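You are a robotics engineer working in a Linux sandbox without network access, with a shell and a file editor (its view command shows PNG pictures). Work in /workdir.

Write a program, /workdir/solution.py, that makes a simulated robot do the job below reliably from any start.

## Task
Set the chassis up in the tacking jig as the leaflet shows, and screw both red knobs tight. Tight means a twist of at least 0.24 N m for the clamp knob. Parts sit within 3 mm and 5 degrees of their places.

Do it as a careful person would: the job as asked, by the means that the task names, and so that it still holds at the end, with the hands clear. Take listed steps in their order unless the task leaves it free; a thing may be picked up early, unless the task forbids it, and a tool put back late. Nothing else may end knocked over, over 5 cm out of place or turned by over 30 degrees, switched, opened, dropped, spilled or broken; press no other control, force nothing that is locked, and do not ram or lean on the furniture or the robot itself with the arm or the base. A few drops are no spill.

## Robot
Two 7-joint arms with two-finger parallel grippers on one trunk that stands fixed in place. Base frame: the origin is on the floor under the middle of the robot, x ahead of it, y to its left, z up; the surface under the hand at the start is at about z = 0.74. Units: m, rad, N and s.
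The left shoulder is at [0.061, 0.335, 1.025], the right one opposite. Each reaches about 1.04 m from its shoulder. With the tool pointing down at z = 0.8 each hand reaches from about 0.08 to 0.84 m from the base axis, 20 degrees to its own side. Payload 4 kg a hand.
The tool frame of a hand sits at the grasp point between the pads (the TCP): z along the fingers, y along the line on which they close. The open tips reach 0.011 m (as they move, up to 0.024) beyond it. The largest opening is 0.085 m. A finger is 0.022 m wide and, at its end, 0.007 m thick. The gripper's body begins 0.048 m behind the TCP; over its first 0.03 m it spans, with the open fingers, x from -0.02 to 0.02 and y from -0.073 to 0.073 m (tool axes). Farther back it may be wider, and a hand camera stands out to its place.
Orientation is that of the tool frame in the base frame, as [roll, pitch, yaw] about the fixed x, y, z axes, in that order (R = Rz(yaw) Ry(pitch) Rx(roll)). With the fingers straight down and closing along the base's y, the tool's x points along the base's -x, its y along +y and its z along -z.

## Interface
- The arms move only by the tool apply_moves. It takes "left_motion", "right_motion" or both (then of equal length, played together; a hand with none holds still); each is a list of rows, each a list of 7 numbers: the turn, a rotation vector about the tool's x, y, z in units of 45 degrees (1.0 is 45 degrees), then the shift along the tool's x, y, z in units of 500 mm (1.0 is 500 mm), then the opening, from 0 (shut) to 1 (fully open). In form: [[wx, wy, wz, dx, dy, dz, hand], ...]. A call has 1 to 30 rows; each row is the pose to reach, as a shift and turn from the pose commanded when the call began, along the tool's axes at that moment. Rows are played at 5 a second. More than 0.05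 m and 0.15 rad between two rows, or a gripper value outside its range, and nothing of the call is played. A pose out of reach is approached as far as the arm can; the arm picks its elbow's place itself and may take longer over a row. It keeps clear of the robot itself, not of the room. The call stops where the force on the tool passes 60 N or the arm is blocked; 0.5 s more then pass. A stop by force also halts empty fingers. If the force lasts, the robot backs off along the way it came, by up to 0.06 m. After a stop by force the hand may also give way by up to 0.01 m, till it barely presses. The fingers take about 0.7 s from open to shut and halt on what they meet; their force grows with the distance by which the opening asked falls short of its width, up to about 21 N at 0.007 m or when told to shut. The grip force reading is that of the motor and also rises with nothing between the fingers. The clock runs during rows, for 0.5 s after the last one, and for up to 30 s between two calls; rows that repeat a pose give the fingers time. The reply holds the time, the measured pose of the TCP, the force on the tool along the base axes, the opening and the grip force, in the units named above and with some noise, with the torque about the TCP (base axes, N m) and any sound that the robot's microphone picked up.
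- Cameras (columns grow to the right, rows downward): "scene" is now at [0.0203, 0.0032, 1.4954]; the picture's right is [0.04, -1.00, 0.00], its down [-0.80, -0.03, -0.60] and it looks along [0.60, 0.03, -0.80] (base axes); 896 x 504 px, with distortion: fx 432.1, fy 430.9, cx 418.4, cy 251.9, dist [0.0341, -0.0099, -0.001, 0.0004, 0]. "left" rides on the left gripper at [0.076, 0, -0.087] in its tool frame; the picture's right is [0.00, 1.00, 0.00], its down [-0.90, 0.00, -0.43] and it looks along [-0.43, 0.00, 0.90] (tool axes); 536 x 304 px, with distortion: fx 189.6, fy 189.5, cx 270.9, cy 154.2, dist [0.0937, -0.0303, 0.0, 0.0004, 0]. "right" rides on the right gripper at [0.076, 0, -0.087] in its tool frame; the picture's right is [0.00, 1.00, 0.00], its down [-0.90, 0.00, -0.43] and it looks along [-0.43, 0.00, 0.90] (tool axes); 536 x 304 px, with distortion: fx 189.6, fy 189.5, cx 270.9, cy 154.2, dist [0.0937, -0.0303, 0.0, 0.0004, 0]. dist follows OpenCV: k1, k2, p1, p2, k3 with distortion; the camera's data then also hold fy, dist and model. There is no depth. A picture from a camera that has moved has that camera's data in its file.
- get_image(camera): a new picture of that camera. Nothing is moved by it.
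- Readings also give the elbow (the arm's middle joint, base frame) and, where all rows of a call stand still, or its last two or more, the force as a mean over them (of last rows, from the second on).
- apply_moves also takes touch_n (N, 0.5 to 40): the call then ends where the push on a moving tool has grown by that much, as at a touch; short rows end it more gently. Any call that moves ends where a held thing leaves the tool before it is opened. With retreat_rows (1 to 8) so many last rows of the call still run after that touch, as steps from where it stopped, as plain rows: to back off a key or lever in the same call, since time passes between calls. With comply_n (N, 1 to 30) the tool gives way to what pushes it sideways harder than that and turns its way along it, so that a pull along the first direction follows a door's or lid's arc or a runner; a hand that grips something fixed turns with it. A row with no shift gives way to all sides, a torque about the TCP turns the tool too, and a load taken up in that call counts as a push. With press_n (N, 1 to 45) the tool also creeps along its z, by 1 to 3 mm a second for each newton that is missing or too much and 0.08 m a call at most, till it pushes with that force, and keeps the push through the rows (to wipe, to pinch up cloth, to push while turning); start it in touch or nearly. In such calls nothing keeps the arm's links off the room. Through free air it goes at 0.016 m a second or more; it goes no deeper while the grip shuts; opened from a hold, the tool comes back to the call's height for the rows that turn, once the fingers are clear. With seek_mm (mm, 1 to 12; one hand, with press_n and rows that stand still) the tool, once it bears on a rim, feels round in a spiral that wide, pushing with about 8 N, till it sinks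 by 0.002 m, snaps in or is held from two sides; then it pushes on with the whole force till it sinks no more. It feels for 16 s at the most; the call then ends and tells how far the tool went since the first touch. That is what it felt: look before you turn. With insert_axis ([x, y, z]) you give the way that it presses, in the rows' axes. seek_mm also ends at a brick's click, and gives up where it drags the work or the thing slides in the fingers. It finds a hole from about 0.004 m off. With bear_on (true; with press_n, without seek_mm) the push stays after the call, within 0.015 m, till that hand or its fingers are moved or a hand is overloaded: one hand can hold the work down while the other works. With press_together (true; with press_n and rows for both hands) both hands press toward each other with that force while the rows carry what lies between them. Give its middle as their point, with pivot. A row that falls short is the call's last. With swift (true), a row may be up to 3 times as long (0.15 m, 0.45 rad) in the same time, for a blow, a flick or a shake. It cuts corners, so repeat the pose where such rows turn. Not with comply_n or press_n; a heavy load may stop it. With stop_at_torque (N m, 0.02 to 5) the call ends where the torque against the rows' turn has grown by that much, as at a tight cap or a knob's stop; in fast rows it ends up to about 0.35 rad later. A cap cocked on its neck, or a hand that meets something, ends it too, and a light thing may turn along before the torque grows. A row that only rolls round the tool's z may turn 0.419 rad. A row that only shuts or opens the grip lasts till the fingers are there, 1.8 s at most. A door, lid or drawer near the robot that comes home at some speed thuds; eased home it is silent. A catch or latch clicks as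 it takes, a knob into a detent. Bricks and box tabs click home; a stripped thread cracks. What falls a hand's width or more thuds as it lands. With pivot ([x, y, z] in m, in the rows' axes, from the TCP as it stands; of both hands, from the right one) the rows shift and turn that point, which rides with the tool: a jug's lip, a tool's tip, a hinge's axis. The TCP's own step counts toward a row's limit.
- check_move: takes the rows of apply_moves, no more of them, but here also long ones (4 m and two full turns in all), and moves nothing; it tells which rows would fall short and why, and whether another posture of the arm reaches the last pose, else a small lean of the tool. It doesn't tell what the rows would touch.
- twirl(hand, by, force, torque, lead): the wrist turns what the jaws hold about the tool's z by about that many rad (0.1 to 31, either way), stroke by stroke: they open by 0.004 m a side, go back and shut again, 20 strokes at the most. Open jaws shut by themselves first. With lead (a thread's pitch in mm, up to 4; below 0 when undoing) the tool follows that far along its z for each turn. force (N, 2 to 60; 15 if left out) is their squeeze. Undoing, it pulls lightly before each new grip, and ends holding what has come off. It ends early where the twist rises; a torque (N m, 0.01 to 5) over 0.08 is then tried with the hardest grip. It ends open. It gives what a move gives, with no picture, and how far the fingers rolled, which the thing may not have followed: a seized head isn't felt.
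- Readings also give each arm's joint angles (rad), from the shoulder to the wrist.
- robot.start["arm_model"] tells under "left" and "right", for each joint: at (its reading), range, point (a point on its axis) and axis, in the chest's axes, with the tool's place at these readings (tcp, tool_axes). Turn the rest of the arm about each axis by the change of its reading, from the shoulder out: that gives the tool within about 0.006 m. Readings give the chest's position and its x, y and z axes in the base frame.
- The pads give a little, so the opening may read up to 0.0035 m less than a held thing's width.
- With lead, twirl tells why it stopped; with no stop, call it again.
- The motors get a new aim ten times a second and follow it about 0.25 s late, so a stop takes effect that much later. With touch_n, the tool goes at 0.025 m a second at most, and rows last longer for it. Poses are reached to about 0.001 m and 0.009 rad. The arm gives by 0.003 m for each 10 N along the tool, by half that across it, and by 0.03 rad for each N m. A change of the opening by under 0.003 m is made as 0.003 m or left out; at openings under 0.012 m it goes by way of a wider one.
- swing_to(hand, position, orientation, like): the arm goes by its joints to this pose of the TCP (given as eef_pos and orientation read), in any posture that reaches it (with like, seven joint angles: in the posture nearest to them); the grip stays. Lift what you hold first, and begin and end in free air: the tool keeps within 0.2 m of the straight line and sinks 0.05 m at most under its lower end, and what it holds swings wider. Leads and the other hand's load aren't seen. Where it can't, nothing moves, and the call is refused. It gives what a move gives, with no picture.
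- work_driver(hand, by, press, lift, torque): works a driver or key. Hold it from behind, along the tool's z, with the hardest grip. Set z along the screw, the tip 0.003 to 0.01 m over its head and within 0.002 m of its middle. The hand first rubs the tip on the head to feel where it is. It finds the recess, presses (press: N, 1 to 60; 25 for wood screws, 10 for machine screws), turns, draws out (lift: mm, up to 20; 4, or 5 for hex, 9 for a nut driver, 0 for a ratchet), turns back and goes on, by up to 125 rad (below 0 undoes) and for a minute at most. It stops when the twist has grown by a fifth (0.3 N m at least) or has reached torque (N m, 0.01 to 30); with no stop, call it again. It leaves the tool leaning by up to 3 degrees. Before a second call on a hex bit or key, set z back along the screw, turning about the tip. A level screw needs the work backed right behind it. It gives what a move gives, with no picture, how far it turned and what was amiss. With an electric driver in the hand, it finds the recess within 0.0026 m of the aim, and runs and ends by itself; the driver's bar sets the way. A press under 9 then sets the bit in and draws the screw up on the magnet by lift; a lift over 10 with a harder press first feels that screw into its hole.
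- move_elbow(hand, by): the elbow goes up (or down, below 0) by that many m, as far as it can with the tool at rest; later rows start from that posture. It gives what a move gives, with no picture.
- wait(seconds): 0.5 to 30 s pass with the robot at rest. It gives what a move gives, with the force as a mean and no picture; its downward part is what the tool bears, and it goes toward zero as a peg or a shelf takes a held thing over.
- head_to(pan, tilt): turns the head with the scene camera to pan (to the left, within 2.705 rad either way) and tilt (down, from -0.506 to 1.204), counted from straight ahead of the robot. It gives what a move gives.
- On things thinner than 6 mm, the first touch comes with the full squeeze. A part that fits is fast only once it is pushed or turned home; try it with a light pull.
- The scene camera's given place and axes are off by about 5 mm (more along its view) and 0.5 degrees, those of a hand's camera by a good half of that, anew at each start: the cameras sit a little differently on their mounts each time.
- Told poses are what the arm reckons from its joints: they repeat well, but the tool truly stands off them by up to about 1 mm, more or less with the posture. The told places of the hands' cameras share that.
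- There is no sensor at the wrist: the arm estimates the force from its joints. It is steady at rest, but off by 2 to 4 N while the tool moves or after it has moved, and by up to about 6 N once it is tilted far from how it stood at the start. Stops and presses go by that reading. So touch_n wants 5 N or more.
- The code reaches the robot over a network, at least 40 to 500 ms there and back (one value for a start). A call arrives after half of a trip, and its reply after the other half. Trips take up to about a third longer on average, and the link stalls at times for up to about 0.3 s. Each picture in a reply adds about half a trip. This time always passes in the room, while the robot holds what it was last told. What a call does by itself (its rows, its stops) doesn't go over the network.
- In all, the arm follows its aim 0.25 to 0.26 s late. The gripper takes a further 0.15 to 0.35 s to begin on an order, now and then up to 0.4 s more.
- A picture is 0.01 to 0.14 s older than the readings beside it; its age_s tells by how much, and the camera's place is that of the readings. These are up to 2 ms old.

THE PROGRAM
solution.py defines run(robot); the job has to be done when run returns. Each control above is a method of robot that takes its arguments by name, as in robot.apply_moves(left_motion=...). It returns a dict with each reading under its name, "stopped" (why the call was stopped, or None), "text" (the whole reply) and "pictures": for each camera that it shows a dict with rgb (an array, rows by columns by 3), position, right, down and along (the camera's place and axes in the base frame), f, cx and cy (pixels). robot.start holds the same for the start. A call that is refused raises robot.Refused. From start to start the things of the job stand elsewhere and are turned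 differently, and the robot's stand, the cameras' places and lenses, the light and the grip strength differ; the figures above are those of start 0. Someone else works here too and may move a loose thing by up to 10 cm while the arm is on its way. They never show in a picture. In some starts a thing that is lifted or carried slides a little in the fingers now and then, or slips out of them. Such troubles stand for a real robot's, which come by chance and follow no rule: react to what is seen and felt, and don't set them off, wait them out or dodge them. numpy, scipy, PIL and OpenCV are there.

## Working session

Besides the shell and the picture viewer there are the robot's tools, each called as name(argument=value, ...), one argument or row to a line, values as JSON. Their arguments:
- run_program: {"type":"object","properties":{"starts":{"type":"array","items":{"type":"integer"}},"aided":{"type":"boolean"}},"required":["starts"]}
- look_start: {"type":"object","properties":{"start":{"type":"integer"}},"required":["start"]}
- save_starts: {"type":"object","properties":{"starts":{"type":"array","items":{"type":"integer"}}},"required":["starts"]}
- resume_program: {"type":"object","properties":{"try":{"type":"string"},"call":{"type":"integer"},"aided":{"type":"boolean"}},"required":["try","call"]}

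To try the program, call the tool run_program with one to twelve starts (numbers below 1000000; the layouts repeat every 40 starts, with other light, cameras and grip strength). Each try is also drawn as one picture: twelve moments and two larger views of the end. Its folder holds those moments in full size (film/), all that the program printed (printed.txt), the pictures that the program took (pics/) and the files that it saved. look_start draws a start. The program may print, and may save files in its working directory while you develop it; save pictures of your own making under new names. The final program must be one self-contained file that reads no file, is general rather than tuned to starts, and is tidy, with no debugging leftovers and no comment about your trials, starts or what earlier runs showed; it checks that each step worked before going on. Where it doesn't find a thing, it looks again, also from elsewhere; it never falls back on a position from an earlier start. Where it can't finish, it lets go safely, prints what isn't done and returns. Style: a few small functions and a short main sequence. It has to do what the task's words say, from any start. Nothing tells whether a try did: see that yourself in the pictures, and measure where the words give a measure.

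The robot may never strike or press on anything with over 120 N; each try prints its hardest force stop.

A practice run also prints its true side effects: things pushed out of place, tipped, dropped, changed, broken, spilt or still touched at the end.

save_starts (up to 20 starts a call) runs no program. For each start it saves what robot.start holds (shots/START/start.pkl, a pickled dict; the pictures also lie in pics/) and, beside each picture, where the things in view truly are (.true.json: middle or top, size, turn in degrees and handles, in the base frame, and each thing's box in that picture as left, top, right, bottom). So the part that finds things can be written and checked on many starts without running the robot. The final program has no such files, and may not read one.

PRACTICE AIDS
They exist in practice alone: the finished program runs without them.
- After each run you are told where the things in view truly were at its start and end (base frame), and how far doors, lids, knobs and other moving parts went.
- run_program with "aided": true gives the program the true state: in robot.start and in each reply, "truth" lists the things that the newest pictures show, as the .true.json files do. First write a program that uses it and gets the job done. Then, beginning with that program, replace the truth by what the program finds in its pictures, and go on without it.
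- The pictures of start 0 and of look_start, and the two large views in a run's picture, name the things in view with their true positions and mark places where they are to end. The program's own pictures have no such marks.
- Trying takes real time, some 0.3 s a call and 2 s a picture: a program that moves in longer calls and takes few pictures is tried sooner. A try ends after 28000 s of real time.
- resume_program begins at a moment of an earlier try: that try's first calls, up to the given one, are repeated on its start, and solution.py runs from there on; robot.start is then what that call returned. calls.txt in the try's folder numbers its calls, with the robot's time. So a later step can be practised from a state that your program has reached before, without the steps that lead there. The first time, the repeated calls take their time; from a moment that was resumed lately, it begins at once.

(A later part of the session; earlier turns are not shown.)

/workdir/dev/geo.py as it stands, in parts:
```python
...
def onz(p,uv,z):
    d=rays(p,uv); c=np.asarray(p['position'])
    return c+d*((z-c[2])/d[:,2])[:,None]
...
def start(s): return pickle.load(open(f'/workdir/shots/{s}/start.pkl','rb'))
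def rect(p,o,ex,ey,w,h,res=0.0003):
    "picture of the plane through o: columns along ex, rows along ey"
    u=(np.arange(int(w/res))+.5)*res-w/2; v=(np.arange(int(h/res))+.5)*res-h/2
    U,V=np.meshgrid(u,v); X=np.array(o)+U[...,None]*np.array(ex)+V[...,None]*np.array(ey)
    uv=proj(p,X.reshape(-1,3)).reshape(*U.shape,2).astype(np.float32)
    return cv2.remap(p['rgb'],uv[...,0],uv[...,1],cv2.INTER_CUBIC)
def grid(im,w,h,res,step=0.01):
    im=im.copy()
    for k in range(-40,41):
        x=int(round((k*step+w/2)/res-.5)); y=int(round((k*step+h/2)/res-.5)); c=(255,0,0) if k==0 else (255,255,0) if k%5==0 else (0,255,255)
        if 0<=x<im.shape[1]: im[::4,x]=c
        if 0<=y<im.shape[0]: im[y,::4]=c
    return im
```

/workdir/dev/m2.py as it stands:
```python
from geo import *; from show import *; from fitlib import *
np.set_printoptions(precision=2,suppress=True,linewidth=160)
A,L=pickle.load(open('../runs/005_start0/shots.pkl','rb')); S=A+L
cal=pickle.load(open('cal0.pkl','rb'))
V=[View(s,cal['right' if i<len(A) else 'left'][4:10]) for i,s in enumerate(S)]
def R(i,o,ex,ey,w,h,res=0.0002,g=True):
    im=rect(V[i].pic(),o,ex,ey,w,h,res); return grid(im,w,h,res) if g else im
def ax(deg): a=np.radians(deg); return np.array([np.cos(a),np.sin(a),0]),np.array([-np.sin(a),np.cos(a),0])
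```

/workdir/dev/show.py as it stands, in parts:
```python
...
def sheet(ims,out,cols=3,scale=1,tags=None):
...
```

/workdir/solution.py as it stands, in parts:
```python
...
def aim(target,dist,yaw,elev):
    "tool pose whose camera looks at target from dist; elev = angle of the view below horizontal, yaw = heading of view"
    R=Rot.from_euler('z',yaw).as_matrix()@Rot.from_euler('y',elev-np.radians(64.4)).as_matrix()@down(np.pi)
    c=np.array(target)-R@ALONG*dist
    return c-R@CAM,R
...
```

```bash
cd /workdir
cat > dev/p0_head.py <<'E'
import cv2
import numpy as np
from scipy.spatial.transform import Rotation

X, Y, Z = np.eye(3)
DEG = np.pi / 180
MM = 0.001


class Trouble(Exception):
    """A step did not work out; the caller may look again and repeat it."""


# ---------------------------------------------------------------- poses

def turn(vector):
    return cv2.Rodrigues(np.asarray(vector, float))[0]


def turn_of(R):
    return Rotation.from_matrix(R).as_rotvec()


def pose(at=(0, 0, 0), R=np.eye(3)):
    T = np.eye(4)
    T[:3, :3], T[:3, 3] = R, at
    return T


def flat(x, y, z, yaw=0.0):
    return pose((x, y, z), turn(yaw * Z))


def inverse(T):
    return pose(-T[:3, :3].T @ T[:3, 3], T[:3, :3].T)


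def apply(T, points):
    return np.asarray(points) @ T[:3, :3].T + T[:3, 3]


def shifted(T, by):
    return pose(T[:3, 3] + by, T[:3, :3])


def yaw_of(T):
    return np.arctan2(T[1, 0], T[0, 0])


def unit(v):
    return v / (np.linalg.norm(v, axis=-1, keepdims=True) + 1e-12)


def wrap(angle):
    return (angle + np.pi) % (2 * np.pi) - np.pi


def tool_axes(heading, lean=(0, 0, 0)):
    """Fingers down with the camera on the side of `heading`, then leaned by a level turn."""
    return turn(lean) @ turn(heading * Z) @ np.diag([1.0, -1.0, -1.0])


def heading_and_lean(R):
    axis = np.cross(-Z, R[:, 2])
    lean = unit(axis) * np.arctan2(np.linalg.norm(axis), -R[2, 2])
    return yaw_of(turn(-lean) @ R), lean

E
cat > dev/arm1.py <<'E'
import pickle
UPPER_ARM, FOREARM, WRIST_TO_TCP, REACH = 0.4208, 0.3143, 0.3095, 0.729
class Arm:
    def __init__(self, robot, side):
        self.robot, self.side = robot, side
        self.sign = 1 if side == 'left' else -1
        self.shoulder = np.add(robot.start['chest position'], robot.start['arm_model'][side]['point'][1])
        self.read(robot.start)
        self.aim, self.opening = self.T.copy(), 0.085
        self.shots=[]
    def read(self, reply):
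        get = lambda name: np.array(reply[f'{self.side}_{name}'])
        self.T = pose(get('eef_pos'), Rotation.from_euler('xyz', get('orientation')).as_matrix())
        self.force, self.gap, self.joints = get('ft_force'), float(get('finger_gap')), get('joint angles')
        self.reply = reply
    def posture(self, T):
        wrist = T[:3, 3] - WRIST_TO_TCP * T[:3, 2] - self.shoulder
        reach = np.linalg.norm(wrist)
        along = min((reach ** 2 + UPPER_ARM ** 2 - FOREARM ** 2) / (2 * reach), UPPER_ARM)
        up = unit(Z - wrist * wrist[2] / reach ** 2)
        elbow = along * wrist / reach + np.sqrt(UPPER_ARM ** 2 - along ** 2) * up
        fore = unit(wrist - elbow) @ T[:3, :3]
        return reach, np.arccos(fore[2]), np.arctan2(fore[1], fore[0])
    def play(self, poses, **options):
        rows = [[*(turn_of(D[:3, :3]) / (45 * DEG)), *(D[:3, 3] / 0.5), self.opening / 0.085]
                for D in (inverse(self.aim) @ T for T in poses)]
        self.read(self.robot.apply_moves(**{f'{self.side}_motion': np.array(rows).tolist()}, **options))
        self.aim = poses[-1].copy()
        self.resync()
        return self.reply['stopped']
    def resync(self):
        shift = self.T[:3, 3] - self.aim[:3, 3]
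        twist = turn_of(self.T[:3, :3] @ self.aim[:3, :3].T)
        shift[abs(shift) < 0.7 * MM] = 0
        twist[abs(twist) < 0.007] = 0
        self.aim = pose(self.aim[:3, 3] + shift, turn(twist) @ self.aim[:3, :3])
    def between(self, A, B, roll, step=0.04):
        (h0, l0), (h1, l1) = heading_and_lean(A[:3, :3]), heading_and_lean(B[:3, :3])
        want = self.posture(B)[2] - roll
        spin = want + wrap(h1 - h0 - want)
        n = int(max(np.linalg.norm(B[:3, 3] - A[:3, 3]) / step, np.hypot(spin, np.linalg.norm(l1 - l0)) / 0.125)) + 1
        return [pose(A[:3, 3] + (B[:3, 3] - A[:3, 3]) * t, tool_axes(h0 + spin * t, l0 + (l1 - l0) * t))
                for t in np.arange(1, n + 1) / n]
    def go(self, T, step=0.04, **options):
        path = self.between(self.aim, T, -self.sign * self.joints[6], step)
        for k in range(0, len(path), 22):
            stopped = self.play(path[k:k + 22], **options)
            if stopped: print(stopped); return stopped
        if np.linalg.norm(self.T[:3,3]-T[:3,3])>0.003: print('short', self.T[:3,3]-T[:3,3], self.joints, self.reply['text'][:200])
    def grip(self, opening):
        self.opening = opening
        self.play([self.aim])
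    def look(self,tag=''):
        r=self.robot.get_image(camera=self.side); p=r['pictures'][self.side]; p.update(tag=tag,T=self.T.copy(),gap=self.gap,truth=r.get('truth')); self.shots.append(p); return p
CAM=np.array([0.076,0,-0.087]); ALONG=np.array([-0.432,0,0.902])
def aimed(t,dist,R): return pose(np.array(t)-R@(ALONG*dist+CAM),R)
E
cat dev/p0_head.py dev/arm1.py > solution.py; cat >> solution.py <<'E'
np.set_printoptions(precision=4,suppress=True,linewidth=150)
def run(robot):
    L=Arm(robot,'left'); A=Arm(robot,'right')
    tr=robot.start['truth']
    sp=[t for t in tr if t['name']=='spine plate'][0]; dv=[t for t in tr if t['name']=='arched divider'][0]
    def show(tag,name='spine plate'):
        p=L.look(tag); print(tag,L.T[:3,3],'gap',L.gap,'F',L.force,'q',L.joints[[3,6]],np.array(L.posture(L.T)),[(t['centre'],t['yaw'],t['tilt']) for t in p['truth'] if t['name'] in ('spine plate','arched divider')])
    A.go(pose([0.4,-0.3,1.0],tool_axes(0)))
    c=np.array(sp['centre']); yaw=sp['yaw']*DEG
    e=np.array([np.cos(yaw),np.sin(yaw),0]); 
    R=tool_axes(yaw,e*11*DEG); print(R[:,2])
    foot=np.array([*c[:2],0.752])
    G=pose(foot-R[:,2]*(0.034-0.014+0.0243),R)
    print(L.posture(G))
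    L.opening=0.03
    L.go(pose([0.6,0.37,0.95],R)); L.go(shifted(G,[-0.03,0,0.09])); L.go(shifted(G,-R[:,2]*0.04)); show('pre')
    L.go(G,step=0.01); L.go(G); show('at')
    L.grip(0); show('shut')
    for d in (0.003,0.006,0.012,0.03):
        L.go(shifted(G,-R[:,2]*d),step=0.002); show(f'up {d}')
    L.go(shifted(G,[-0.05,0,0.1]))
    H=pose([0.45,0.1,0.93],tool_axes(0)); L.go(H); show('carried')
    Rv=tool_axes(-np.pi/2,X*50*DEG); A.go(aimed(H[:3,3]-[0,0,0.02],0.2,Rv)); A.look('spine')
    A.go(pose([0.4,-0.3,1.0],tool_axes(0)))
    L.go(pose([0.45,0.45,0.93],tool_axes(0)));L.go(pose([0.45,0.45,0.785],tool_axes(0))); L.go(pose([0.45,0.45,0.77],tool_axes(0)),step=0.002,touch_n=6); L.grip(0.03); show('dropped')
    L.go(pose([0.45,0.45,0.93],tool_axes(0)))
    c=np.array(dv['centre']); R=tool_axes(dv['yaw']*DEG); G=pose([*c[:2],0.786-0.016+0.0243],R); L.opening=0.02
    L.go(shifted(G,[-0.02,0,0.1])); L.go(shifted(G,Z*0.03)); L.go(G,step=0.01); L.grip(0); show('div')
    for d in (0.002,0.004,0.006):
        L.go(shifted(G,-R[:,0]*d),step=0.002); show(f'drag {d}')
    L.go(G); L.go(shifted(G,Z*0.03),step=0.005); L.go(shifted(G,[-0.02,0,0.1])); L.go(H); show('carried')
    A.go(aimed(H[:3,3]-[0,0,0.02],0.19,Rv)); A.look('div')
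    A.go(pose([0.4,-0.3,1.0],tool_axes(0)))
    L.go(aimed([c[0],c[1],0.756],0.17,tool_axes(0,-Y*15*DEG))); L.look('rack')
    pickle.dump((A.shots,L.shots),open('shots.pkl','wb'))
E
```

```text
(no output)
```

run_program(
  starts=[8],
  aided=true,
)

```text
start 8: the program ran to its end; ended at 74 s after 52 calls; force stops 0; side effects: tack divider is still touched; picture: runs/008_start8/film.png
truly, at the start (base frame, m): chassis channel middle [0.491, 0.261, 0.76], turned -123.0 degrees; spine plate middle [0.846, 0.371, 0.767], turned -93.0 degrees; vented end wall middle [0.765, 0.432, 0.767], turned -3.0 degrees; arched divider middle [0.761, 0.356, 0.767], turned -3.0 degrees; arched divider middle [0.759, 0.319, 0.767], turned -3.0 degrees; vented end wall middle [0.763, 0.394, 0.767], turned -3.0 degrees; copper backing bar middle [0.675, -0.178, 0.746], turned 176.0 degrees; locating pin middle [0.816, 0.081, 0.762], turned 179.0 degrees; weld boss middle [0.621, -0.078, 0.768], turned -37.0 degrees; heel post middle [0.692, -0.369, 0.775], turned -99.0 degrees; clamp strap middle [0.551, -0.169, 0.745], turned -76.0 degrees; thick washer middle [0.738, -0.263, 0.768], turned -90.0 degrees; copper backing bar middle [0.403, -0.142, 0.746], turned -178.0 degrees; locating pin middle [0.756, -0.082, 0.762], turned 7.0 degrees; weld boss middle [0.763, 0.048, 0.748], turned -168.0 degrees; heel post middle [0.895, -0.362, 0.775], turned 102.0 degrees
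truly, at the end (base frame, m): chassis channel middle [0.491, 0.261, 0.76], turned -123.0 degrees; spine plate middle [0.45, 0.45, 0.759], turned 0.0 degrees; vented end wall middle [0.775, 0.463, 0.767], turned -7.0 degrees; arched divider middle [0.747, 0.35, 0.794], turned 0.0 degrees; arched divider middle [0.762, 0.35, 0.767], turned -7.0 degrees; vented end wall middle [0.771, 0.424, 0.767], turned -8.0 degrees; copper backing bar middle [0.675, -0.178, 0.746], turned 176.0 degrees; locating pin middle [0.816, 0.081, 0.762], turned 179.0 degrees; weld boss middle [0.621, -0.078, 0.768], turned -37.0 degrees; heel post middle [0.692, -0.369, 0.775], turned -99.0 degrees; clamp strap middle [0.551, -0.169, 0.745], turned -76.0 degrees; thick washer middle [0.738, -0.263, 0.768], turned -90.0 degrees; copper backing bar middle [0.403, -0.142, 0.746], turned -178.0 degrees; locating pin middle [0.756, -0.082, 0.762], turned 7.0 degrees; weld boss middle [0.763, 0.048, 0.748], turned -168.0 degrees; heel post middle [0.895, -0.362, 0.775], turned 102.0 degrees
 0.356, 0.767], -3.0, 0), ([0.758, 0.318, 0.767], -3.0, 0)]
carried [0.4495 0.1006 0.9301] gap 0.0021 F [-0.9  0.4 -0.9] q [ 1.656 -0.81 ] [0.5042 1.0253 0.5413] [([0.45, 0.1, 0.9], 0.0, 0), ([0.76, 0.356, 0.767], -3.0, 0), ([0.758, 0.318, 0.767], -3.0, 0)]
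short [-0.0005 -0.0001  0.0031] [-0.564  0.663 -0.377  1.967  0.422  0.588 -0.096] time: 41.6
left_eef_pos: [0.4495, 0.4499, 0.7881]
left_orientation: [-3.14, 0.0, 0.0]
left_ft_force: [-1.5, 1.2, 6.9]
left_wrist_torque: [-0.25, -0.15, 0.05]
left_finger_gap: 0.0021
left_grasp_force: 
stopped in row 3 (left hand): the force on the tool changed by as much as was asked; the commanded pose now lies on the row's line, as far along as the tool got
dropped [0.4494 0.4498 0.788 ] gap 0.0299 F [-0.8 -0.1  1.5] q [ 1.969 -0.096] [ 0.4165  0.5474 -0.284 ] [([0.45, 0.45, 0.759], 0.0, 0), ([0.76, 0.356, 0.767], -3.0, 0), ([0.758, 0.318, 0.767], -3.0, 0)]
div [0.761  0.3557 0.7951] gap 0.0021 F [-0.5  0.7 -0.4] q [ 0.565 -0.023] [ 0.7093  1.373  -0.084 ] [([0.45, 0.45, 0.759], 0.0, 0), ([0.76, 0.356, 0.767], -3.0, 0), ([0.758, 0.318, 0.767], -3.0, 0)]
drag 0.002 [0.7599 0.3559 0.795 ] gap 0.0021 F [ 0.8 -0.2  1.3] q [ 0.581 -0.024] [ 0.7075  1.3608 -0.0849] [([0.45, 0.45, 0.759], 0.0, 0), ([0.759, 0.356, 0.767], -3.0, 0), ([0.758, 0.318, 0.767], -3.0, 0)]
drag 0.004 [0.7577 0.356  0.7952] gap 0.0021 F [ 5.5 -0.5  1.6] q [ 0.614 -0.031] [ 0.7044  1.3409 -0.0852] [([0.45, 0.45, 0.759], 0.0, 0), ([0.757, 0.356, 0.767], -3.0, 0), ([0.756, 0.318, 0.767], -3.0, 0)]
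drag 0.006 [0.7562 0.3561 0.7948] gap 0.0021 F [ 3.8 -0.3  0.6] q [ 0.618 -0.031] [ 0.7042  1.3429 -0.084 ] [([0.45, 0.45, 0.759], 0.0, 0), ([0.755, 0.356, 0.767], -3.0, 0), ([0.754, 0.318, 0.767], -3.0, 0)]
short [-0.0038  0.0002  0.0007] [-0.129  1.229 -0.368  0.588  0.354  1.363 -0.026] time: 57.4
left_eef_pos: [0.7572, 0.3562, 0.795]
left_orientation: [-3.141, 0.003, -0.052]
left_ft_force: [-3.7, 0.5, 4.6]
left_wrist_torque: [-0.18, -0.19, 0.0]
left_finger_gap: 0.0021
left_grasp_for
carried [0.4513 0.1    0.9318] gap 0.0021 F [-1.7  1.1 -0.7] q [ 1.635 -0.766] [0.5098 1.0491 0.5308] [([0.45, 0.45, 0.759], 0.0, 0), ([0.449, 0.099, 0.904], 0.0, 1), ([0.754, 0.318, 0.767], -3.0, 0)]
short [-0.0023 -0.0066  0.0025] [-0.241  0.96  -0.421  1.183  0.433  0.826 -0.222] time: 73.9
left_eef_pos: [0.7391, 0.3494, 0.8219]
left_orientation: [3.124, -0.253, -0.005]
left_ft_force: [-7.5, -7.1, 7.3]
left_wrist_torque: [-0.01, -0.17, 0.03]
left_finger_gap: 0.0023
left_grasp_
```

```bash
cd /workdir; cut -c1-260 runs/008_start8/printed.txt | head -12
```

```text
[ 0.1905 -0.01   -0.9816]
(np.float64(0.72758855882163), np.float64(1.3169828254846911), np.float64(-1.6834253063748574))
pre [0.8297 0.3717 0.8345] gap 0.0297 F [-0.3  1.4 -0.7] q [0.382 1.522] [ 0.7243  1.3369 -1.683 ] [([0.846, 0.371, 0.767], -93.0, 0), ([0.761, 0.356, 0.767], -3.0, 0), ([0.759, 0.319, 0.767], -3.0, 0)]
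at [0.8373 0.372  0.7959] gap 0.0297 F [ 0.  -0.9  1.6] q [0.354 1.532] [ 0.7262  1.2991 -1.6814] [([0.846, 0.371, 0.767], -93.0, 0), ([0.761, 0.356, 0.767], -3.0, 0), ([0.759, 0.319, 0.767], -3.0, 0)]
shut [0.8373 0.372  0.7968] gap 0.0023 F [ 3.3 -0.3  1.4] q [0.33  1.545] [ 0.7279  1.3234 -1.6811] [([0.842, 0.371, 0.767], -93.0, 7), ([0.759, 0.356, 0.767], -3.0, 0), ([0.757, 0.319, 0.767], -3.0, 0)]
up 0.003 [0.8368 0.3718 0.7969] gap 0.0023 F [ 3.  -1.  -0.2] q [0.33  1.545] [ 0.728   1.3271 -1.6829] [([0.842, 0.371, 0.767], -93.0, 7), ([0.759, 0.356, 0.767], -3.0, 0), ([0.757, 0.318, 0.767], -3.0, 0)]
up 0.006 [0.8356 0.3719 0.8002] gap 0.0023 F [ 1.9 -1.2 -2.2] q [0.349 1.538] [ 0.7266  1.314  -1.6836] [([0.841, 0.371, 0.771], -93.0, 8), ([0.758, 0.356, 0.768], -3.0, 1), ([0.756, 0.318, 0.768], -3.0, 1)]
up 0.012 [0.8346 0.3717 0.8067] gap 0.0021 F [-3.2  0.8 -5. ] q [0.344 1.539] [ 0.7269  1.3288 -1.6829] [([0.84, 0.371, 0.777], -93.0, 9), ([0.757, 0.356, 0.771], -3.0, 4), ([0.755, 0.318, 0.771], -3.0, 4)]
up 0.03 [0.8326 0.3722 0.8265] gap 0.0021 F [ 0.  -1.  -1.8] q [0.365 1.531] [ 0.7254  1.3333 -1.6814] [([0.839, 0.371, 0.797], -93.0, 11), ([0.76, 0.356, 0.767], -3.0, 0), ([0.758, 0.318, 0.767], -3.0, 0)]
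carried [0.4495 0.1006 0.9301] gap 0.0021 F [-0.9  0.4 -0.9] q [ 1.656 -0.81 ] [0.5042 1.0253 0.5413] [([0.45, 0.1, 0.9], 0.0, 0), ([0.76, 0.356, 0.767], -3.0, 0), ([0.758, 0.318, 0.767], -3.0, 0)]
short [-0.0005 -0.0001  0.0031] [-0.564  0.663 -0.377  1.967  0.422  0.588 -0.096] time: 41.6
left_eef_pos: [0.4495, 0.4499, 0.7881]
```

```bash
cd /workdir/dev
python3 -c "
from geo import *; from show import *; from fitlib import *
A,L=pickle.load(open('../runs/008_start8/shots.pkl','rb'))
out=[]
for a,c in zip(A,([0.45,0.1,0.9],[.449,.099,.904])):
    out.append(grid(rect(a,c,[1,0,0],[0,0,-1],.17,.07,.0002),.17,.07,.0002))
tags=[s['tag'] for s in L]; print(tags)
out+=[cv2.resize(L[i]['rgb'],None,fx=1.58,fy=1.58,interpolation=cv2.INTER_CUBIC)[60:410] for i in (0,2,7,13)]
sheet(out,'../v/a.png',2,1)
"
```

```text
['pre', 'at', 'shut', 'up 0.003', 'up 0.006', 'up 0.012', 'up 0.03', 'carried', 'dropped', 'div', 'drag 0.002', 'drag 0.004', 'drag 0.006', 'carried', 'rack']
```

View /workdir/v/a.png

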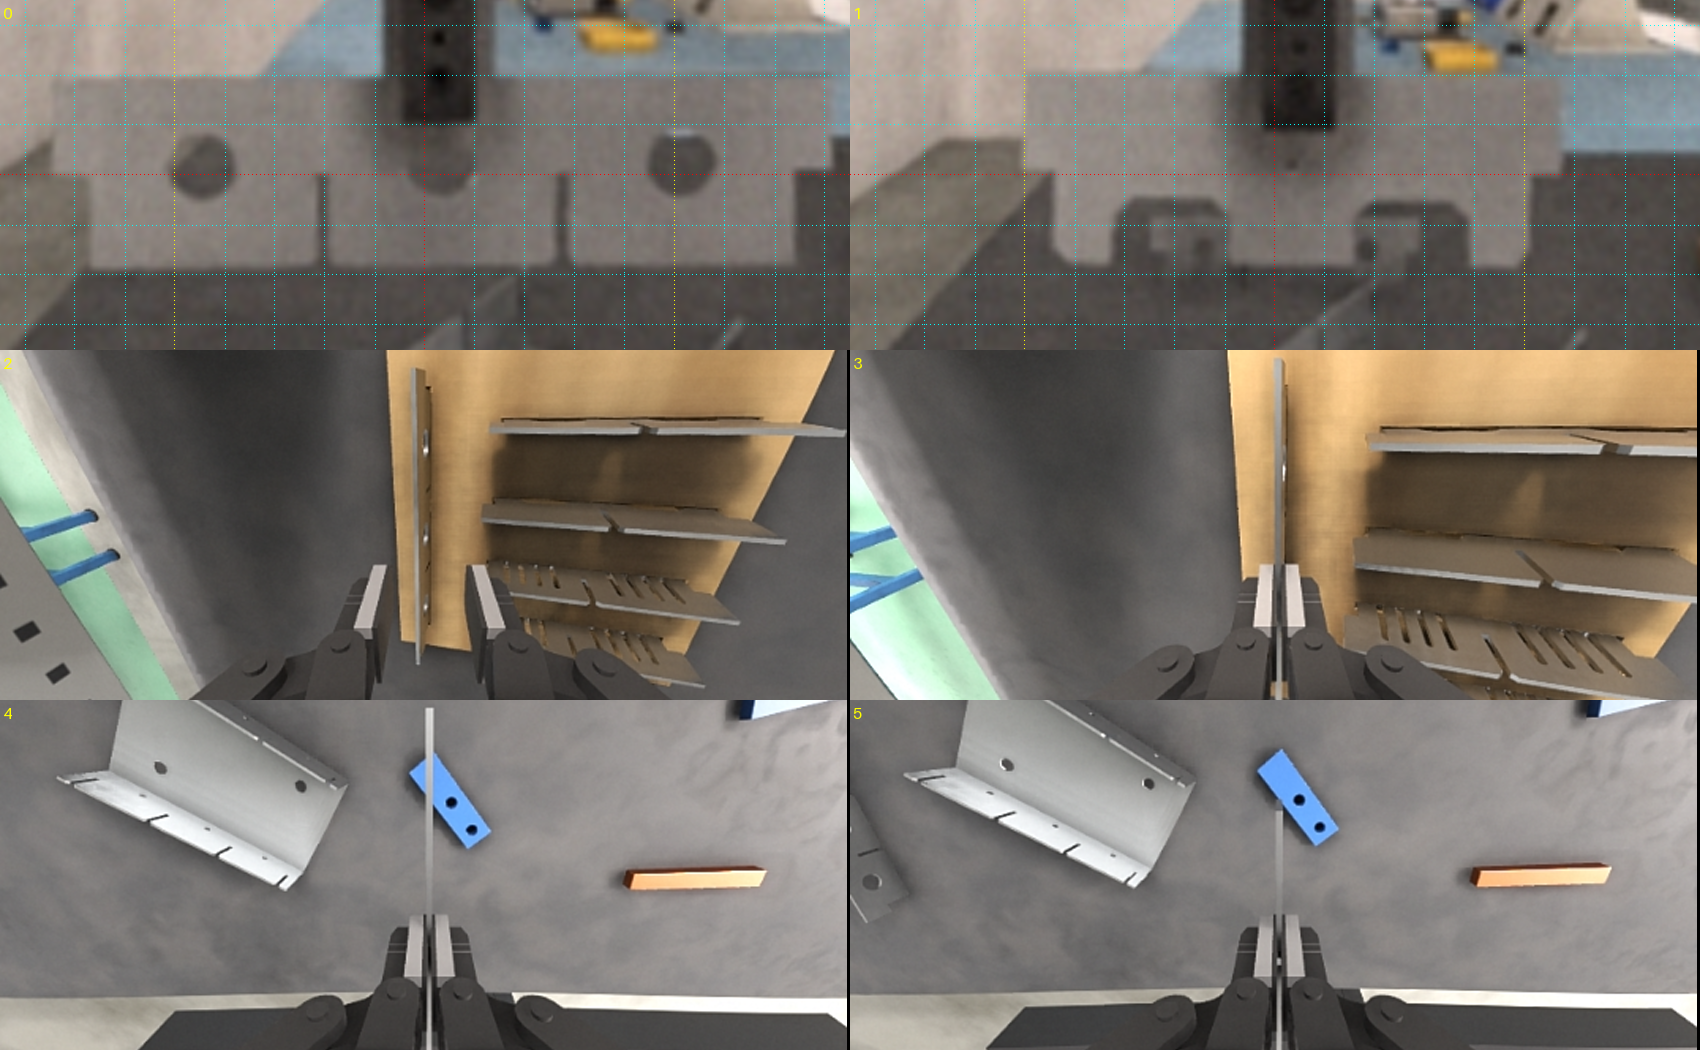

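```bash
cd /workdir/dev; python3 -c "
from m2 import *
ex,ey=ax(-25); c=np.array([.631,.3475,0])
a=[R(22,c+Z*.756,ex,-ey,.22,.2,.0004),R(24,c+Z*.756,ex,-ey,.22,.2,.0004),R(23,c+Z*.786,ex,-ey,.22,.2,.0004)]
ex,ey=ax(-96); c=np.array([.664,-.264,0])+ey*.02-ex*.03
b=[R(18,c+Z*.758,ex,-ey,.22,.12,.0004),R(18,c+Z*.770,ex,-ey,.22,.12,.0004)]
ex,ey=ax(-122); b+=[R(17,[.514,-.208,.75],ex,-ey,.11,.06,.0002)]
def side(i,c,h=.08,w=.05):
    d=np.array([*c,0])-V[i].C; d[2]=0; d/=np.linalg.norm(d); return R(i,[*c,.74+h/2] if len(c)==2 else c,np.cross(d,Z),-Z,w,h,.0002)
u=np.array([0,-1,0]); 
def side2(i,c,z):
    d=np.array([*c,0])-V[i].C; d[2]=0; d/=np.linalg.norm(d); return R(i,[*c,z],np.cross(d,Z),-Z,.05,.1,.0002)
k=onz(V[20].pic(),[(246,153)],.760)[0]; print(k)
c=[side2(15,[.527,-.386],.78),side2(16,[.561,-.276],.78),side2(16,[.603,-.289],.78),side2(21,[.6206,-.0534],.80),side2(20,k[:2],.78),side2(21,[.587,.034],.80)]
W=Image.new('RGB',(1650,1300)); 
for i,m in enumerate(a): W.paste(Image.fromarray(m),(550*i,0))
for i,m in enumerate(b): W.paste(Image.fromarray(m),(550*i,500))
for i,m in enumerate(c): W.paste(Image.fromarray(m),(260*i,800))
W.save('../v/a.png')
"
```

```text
[ 0.8  -0.3   0.76]
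```

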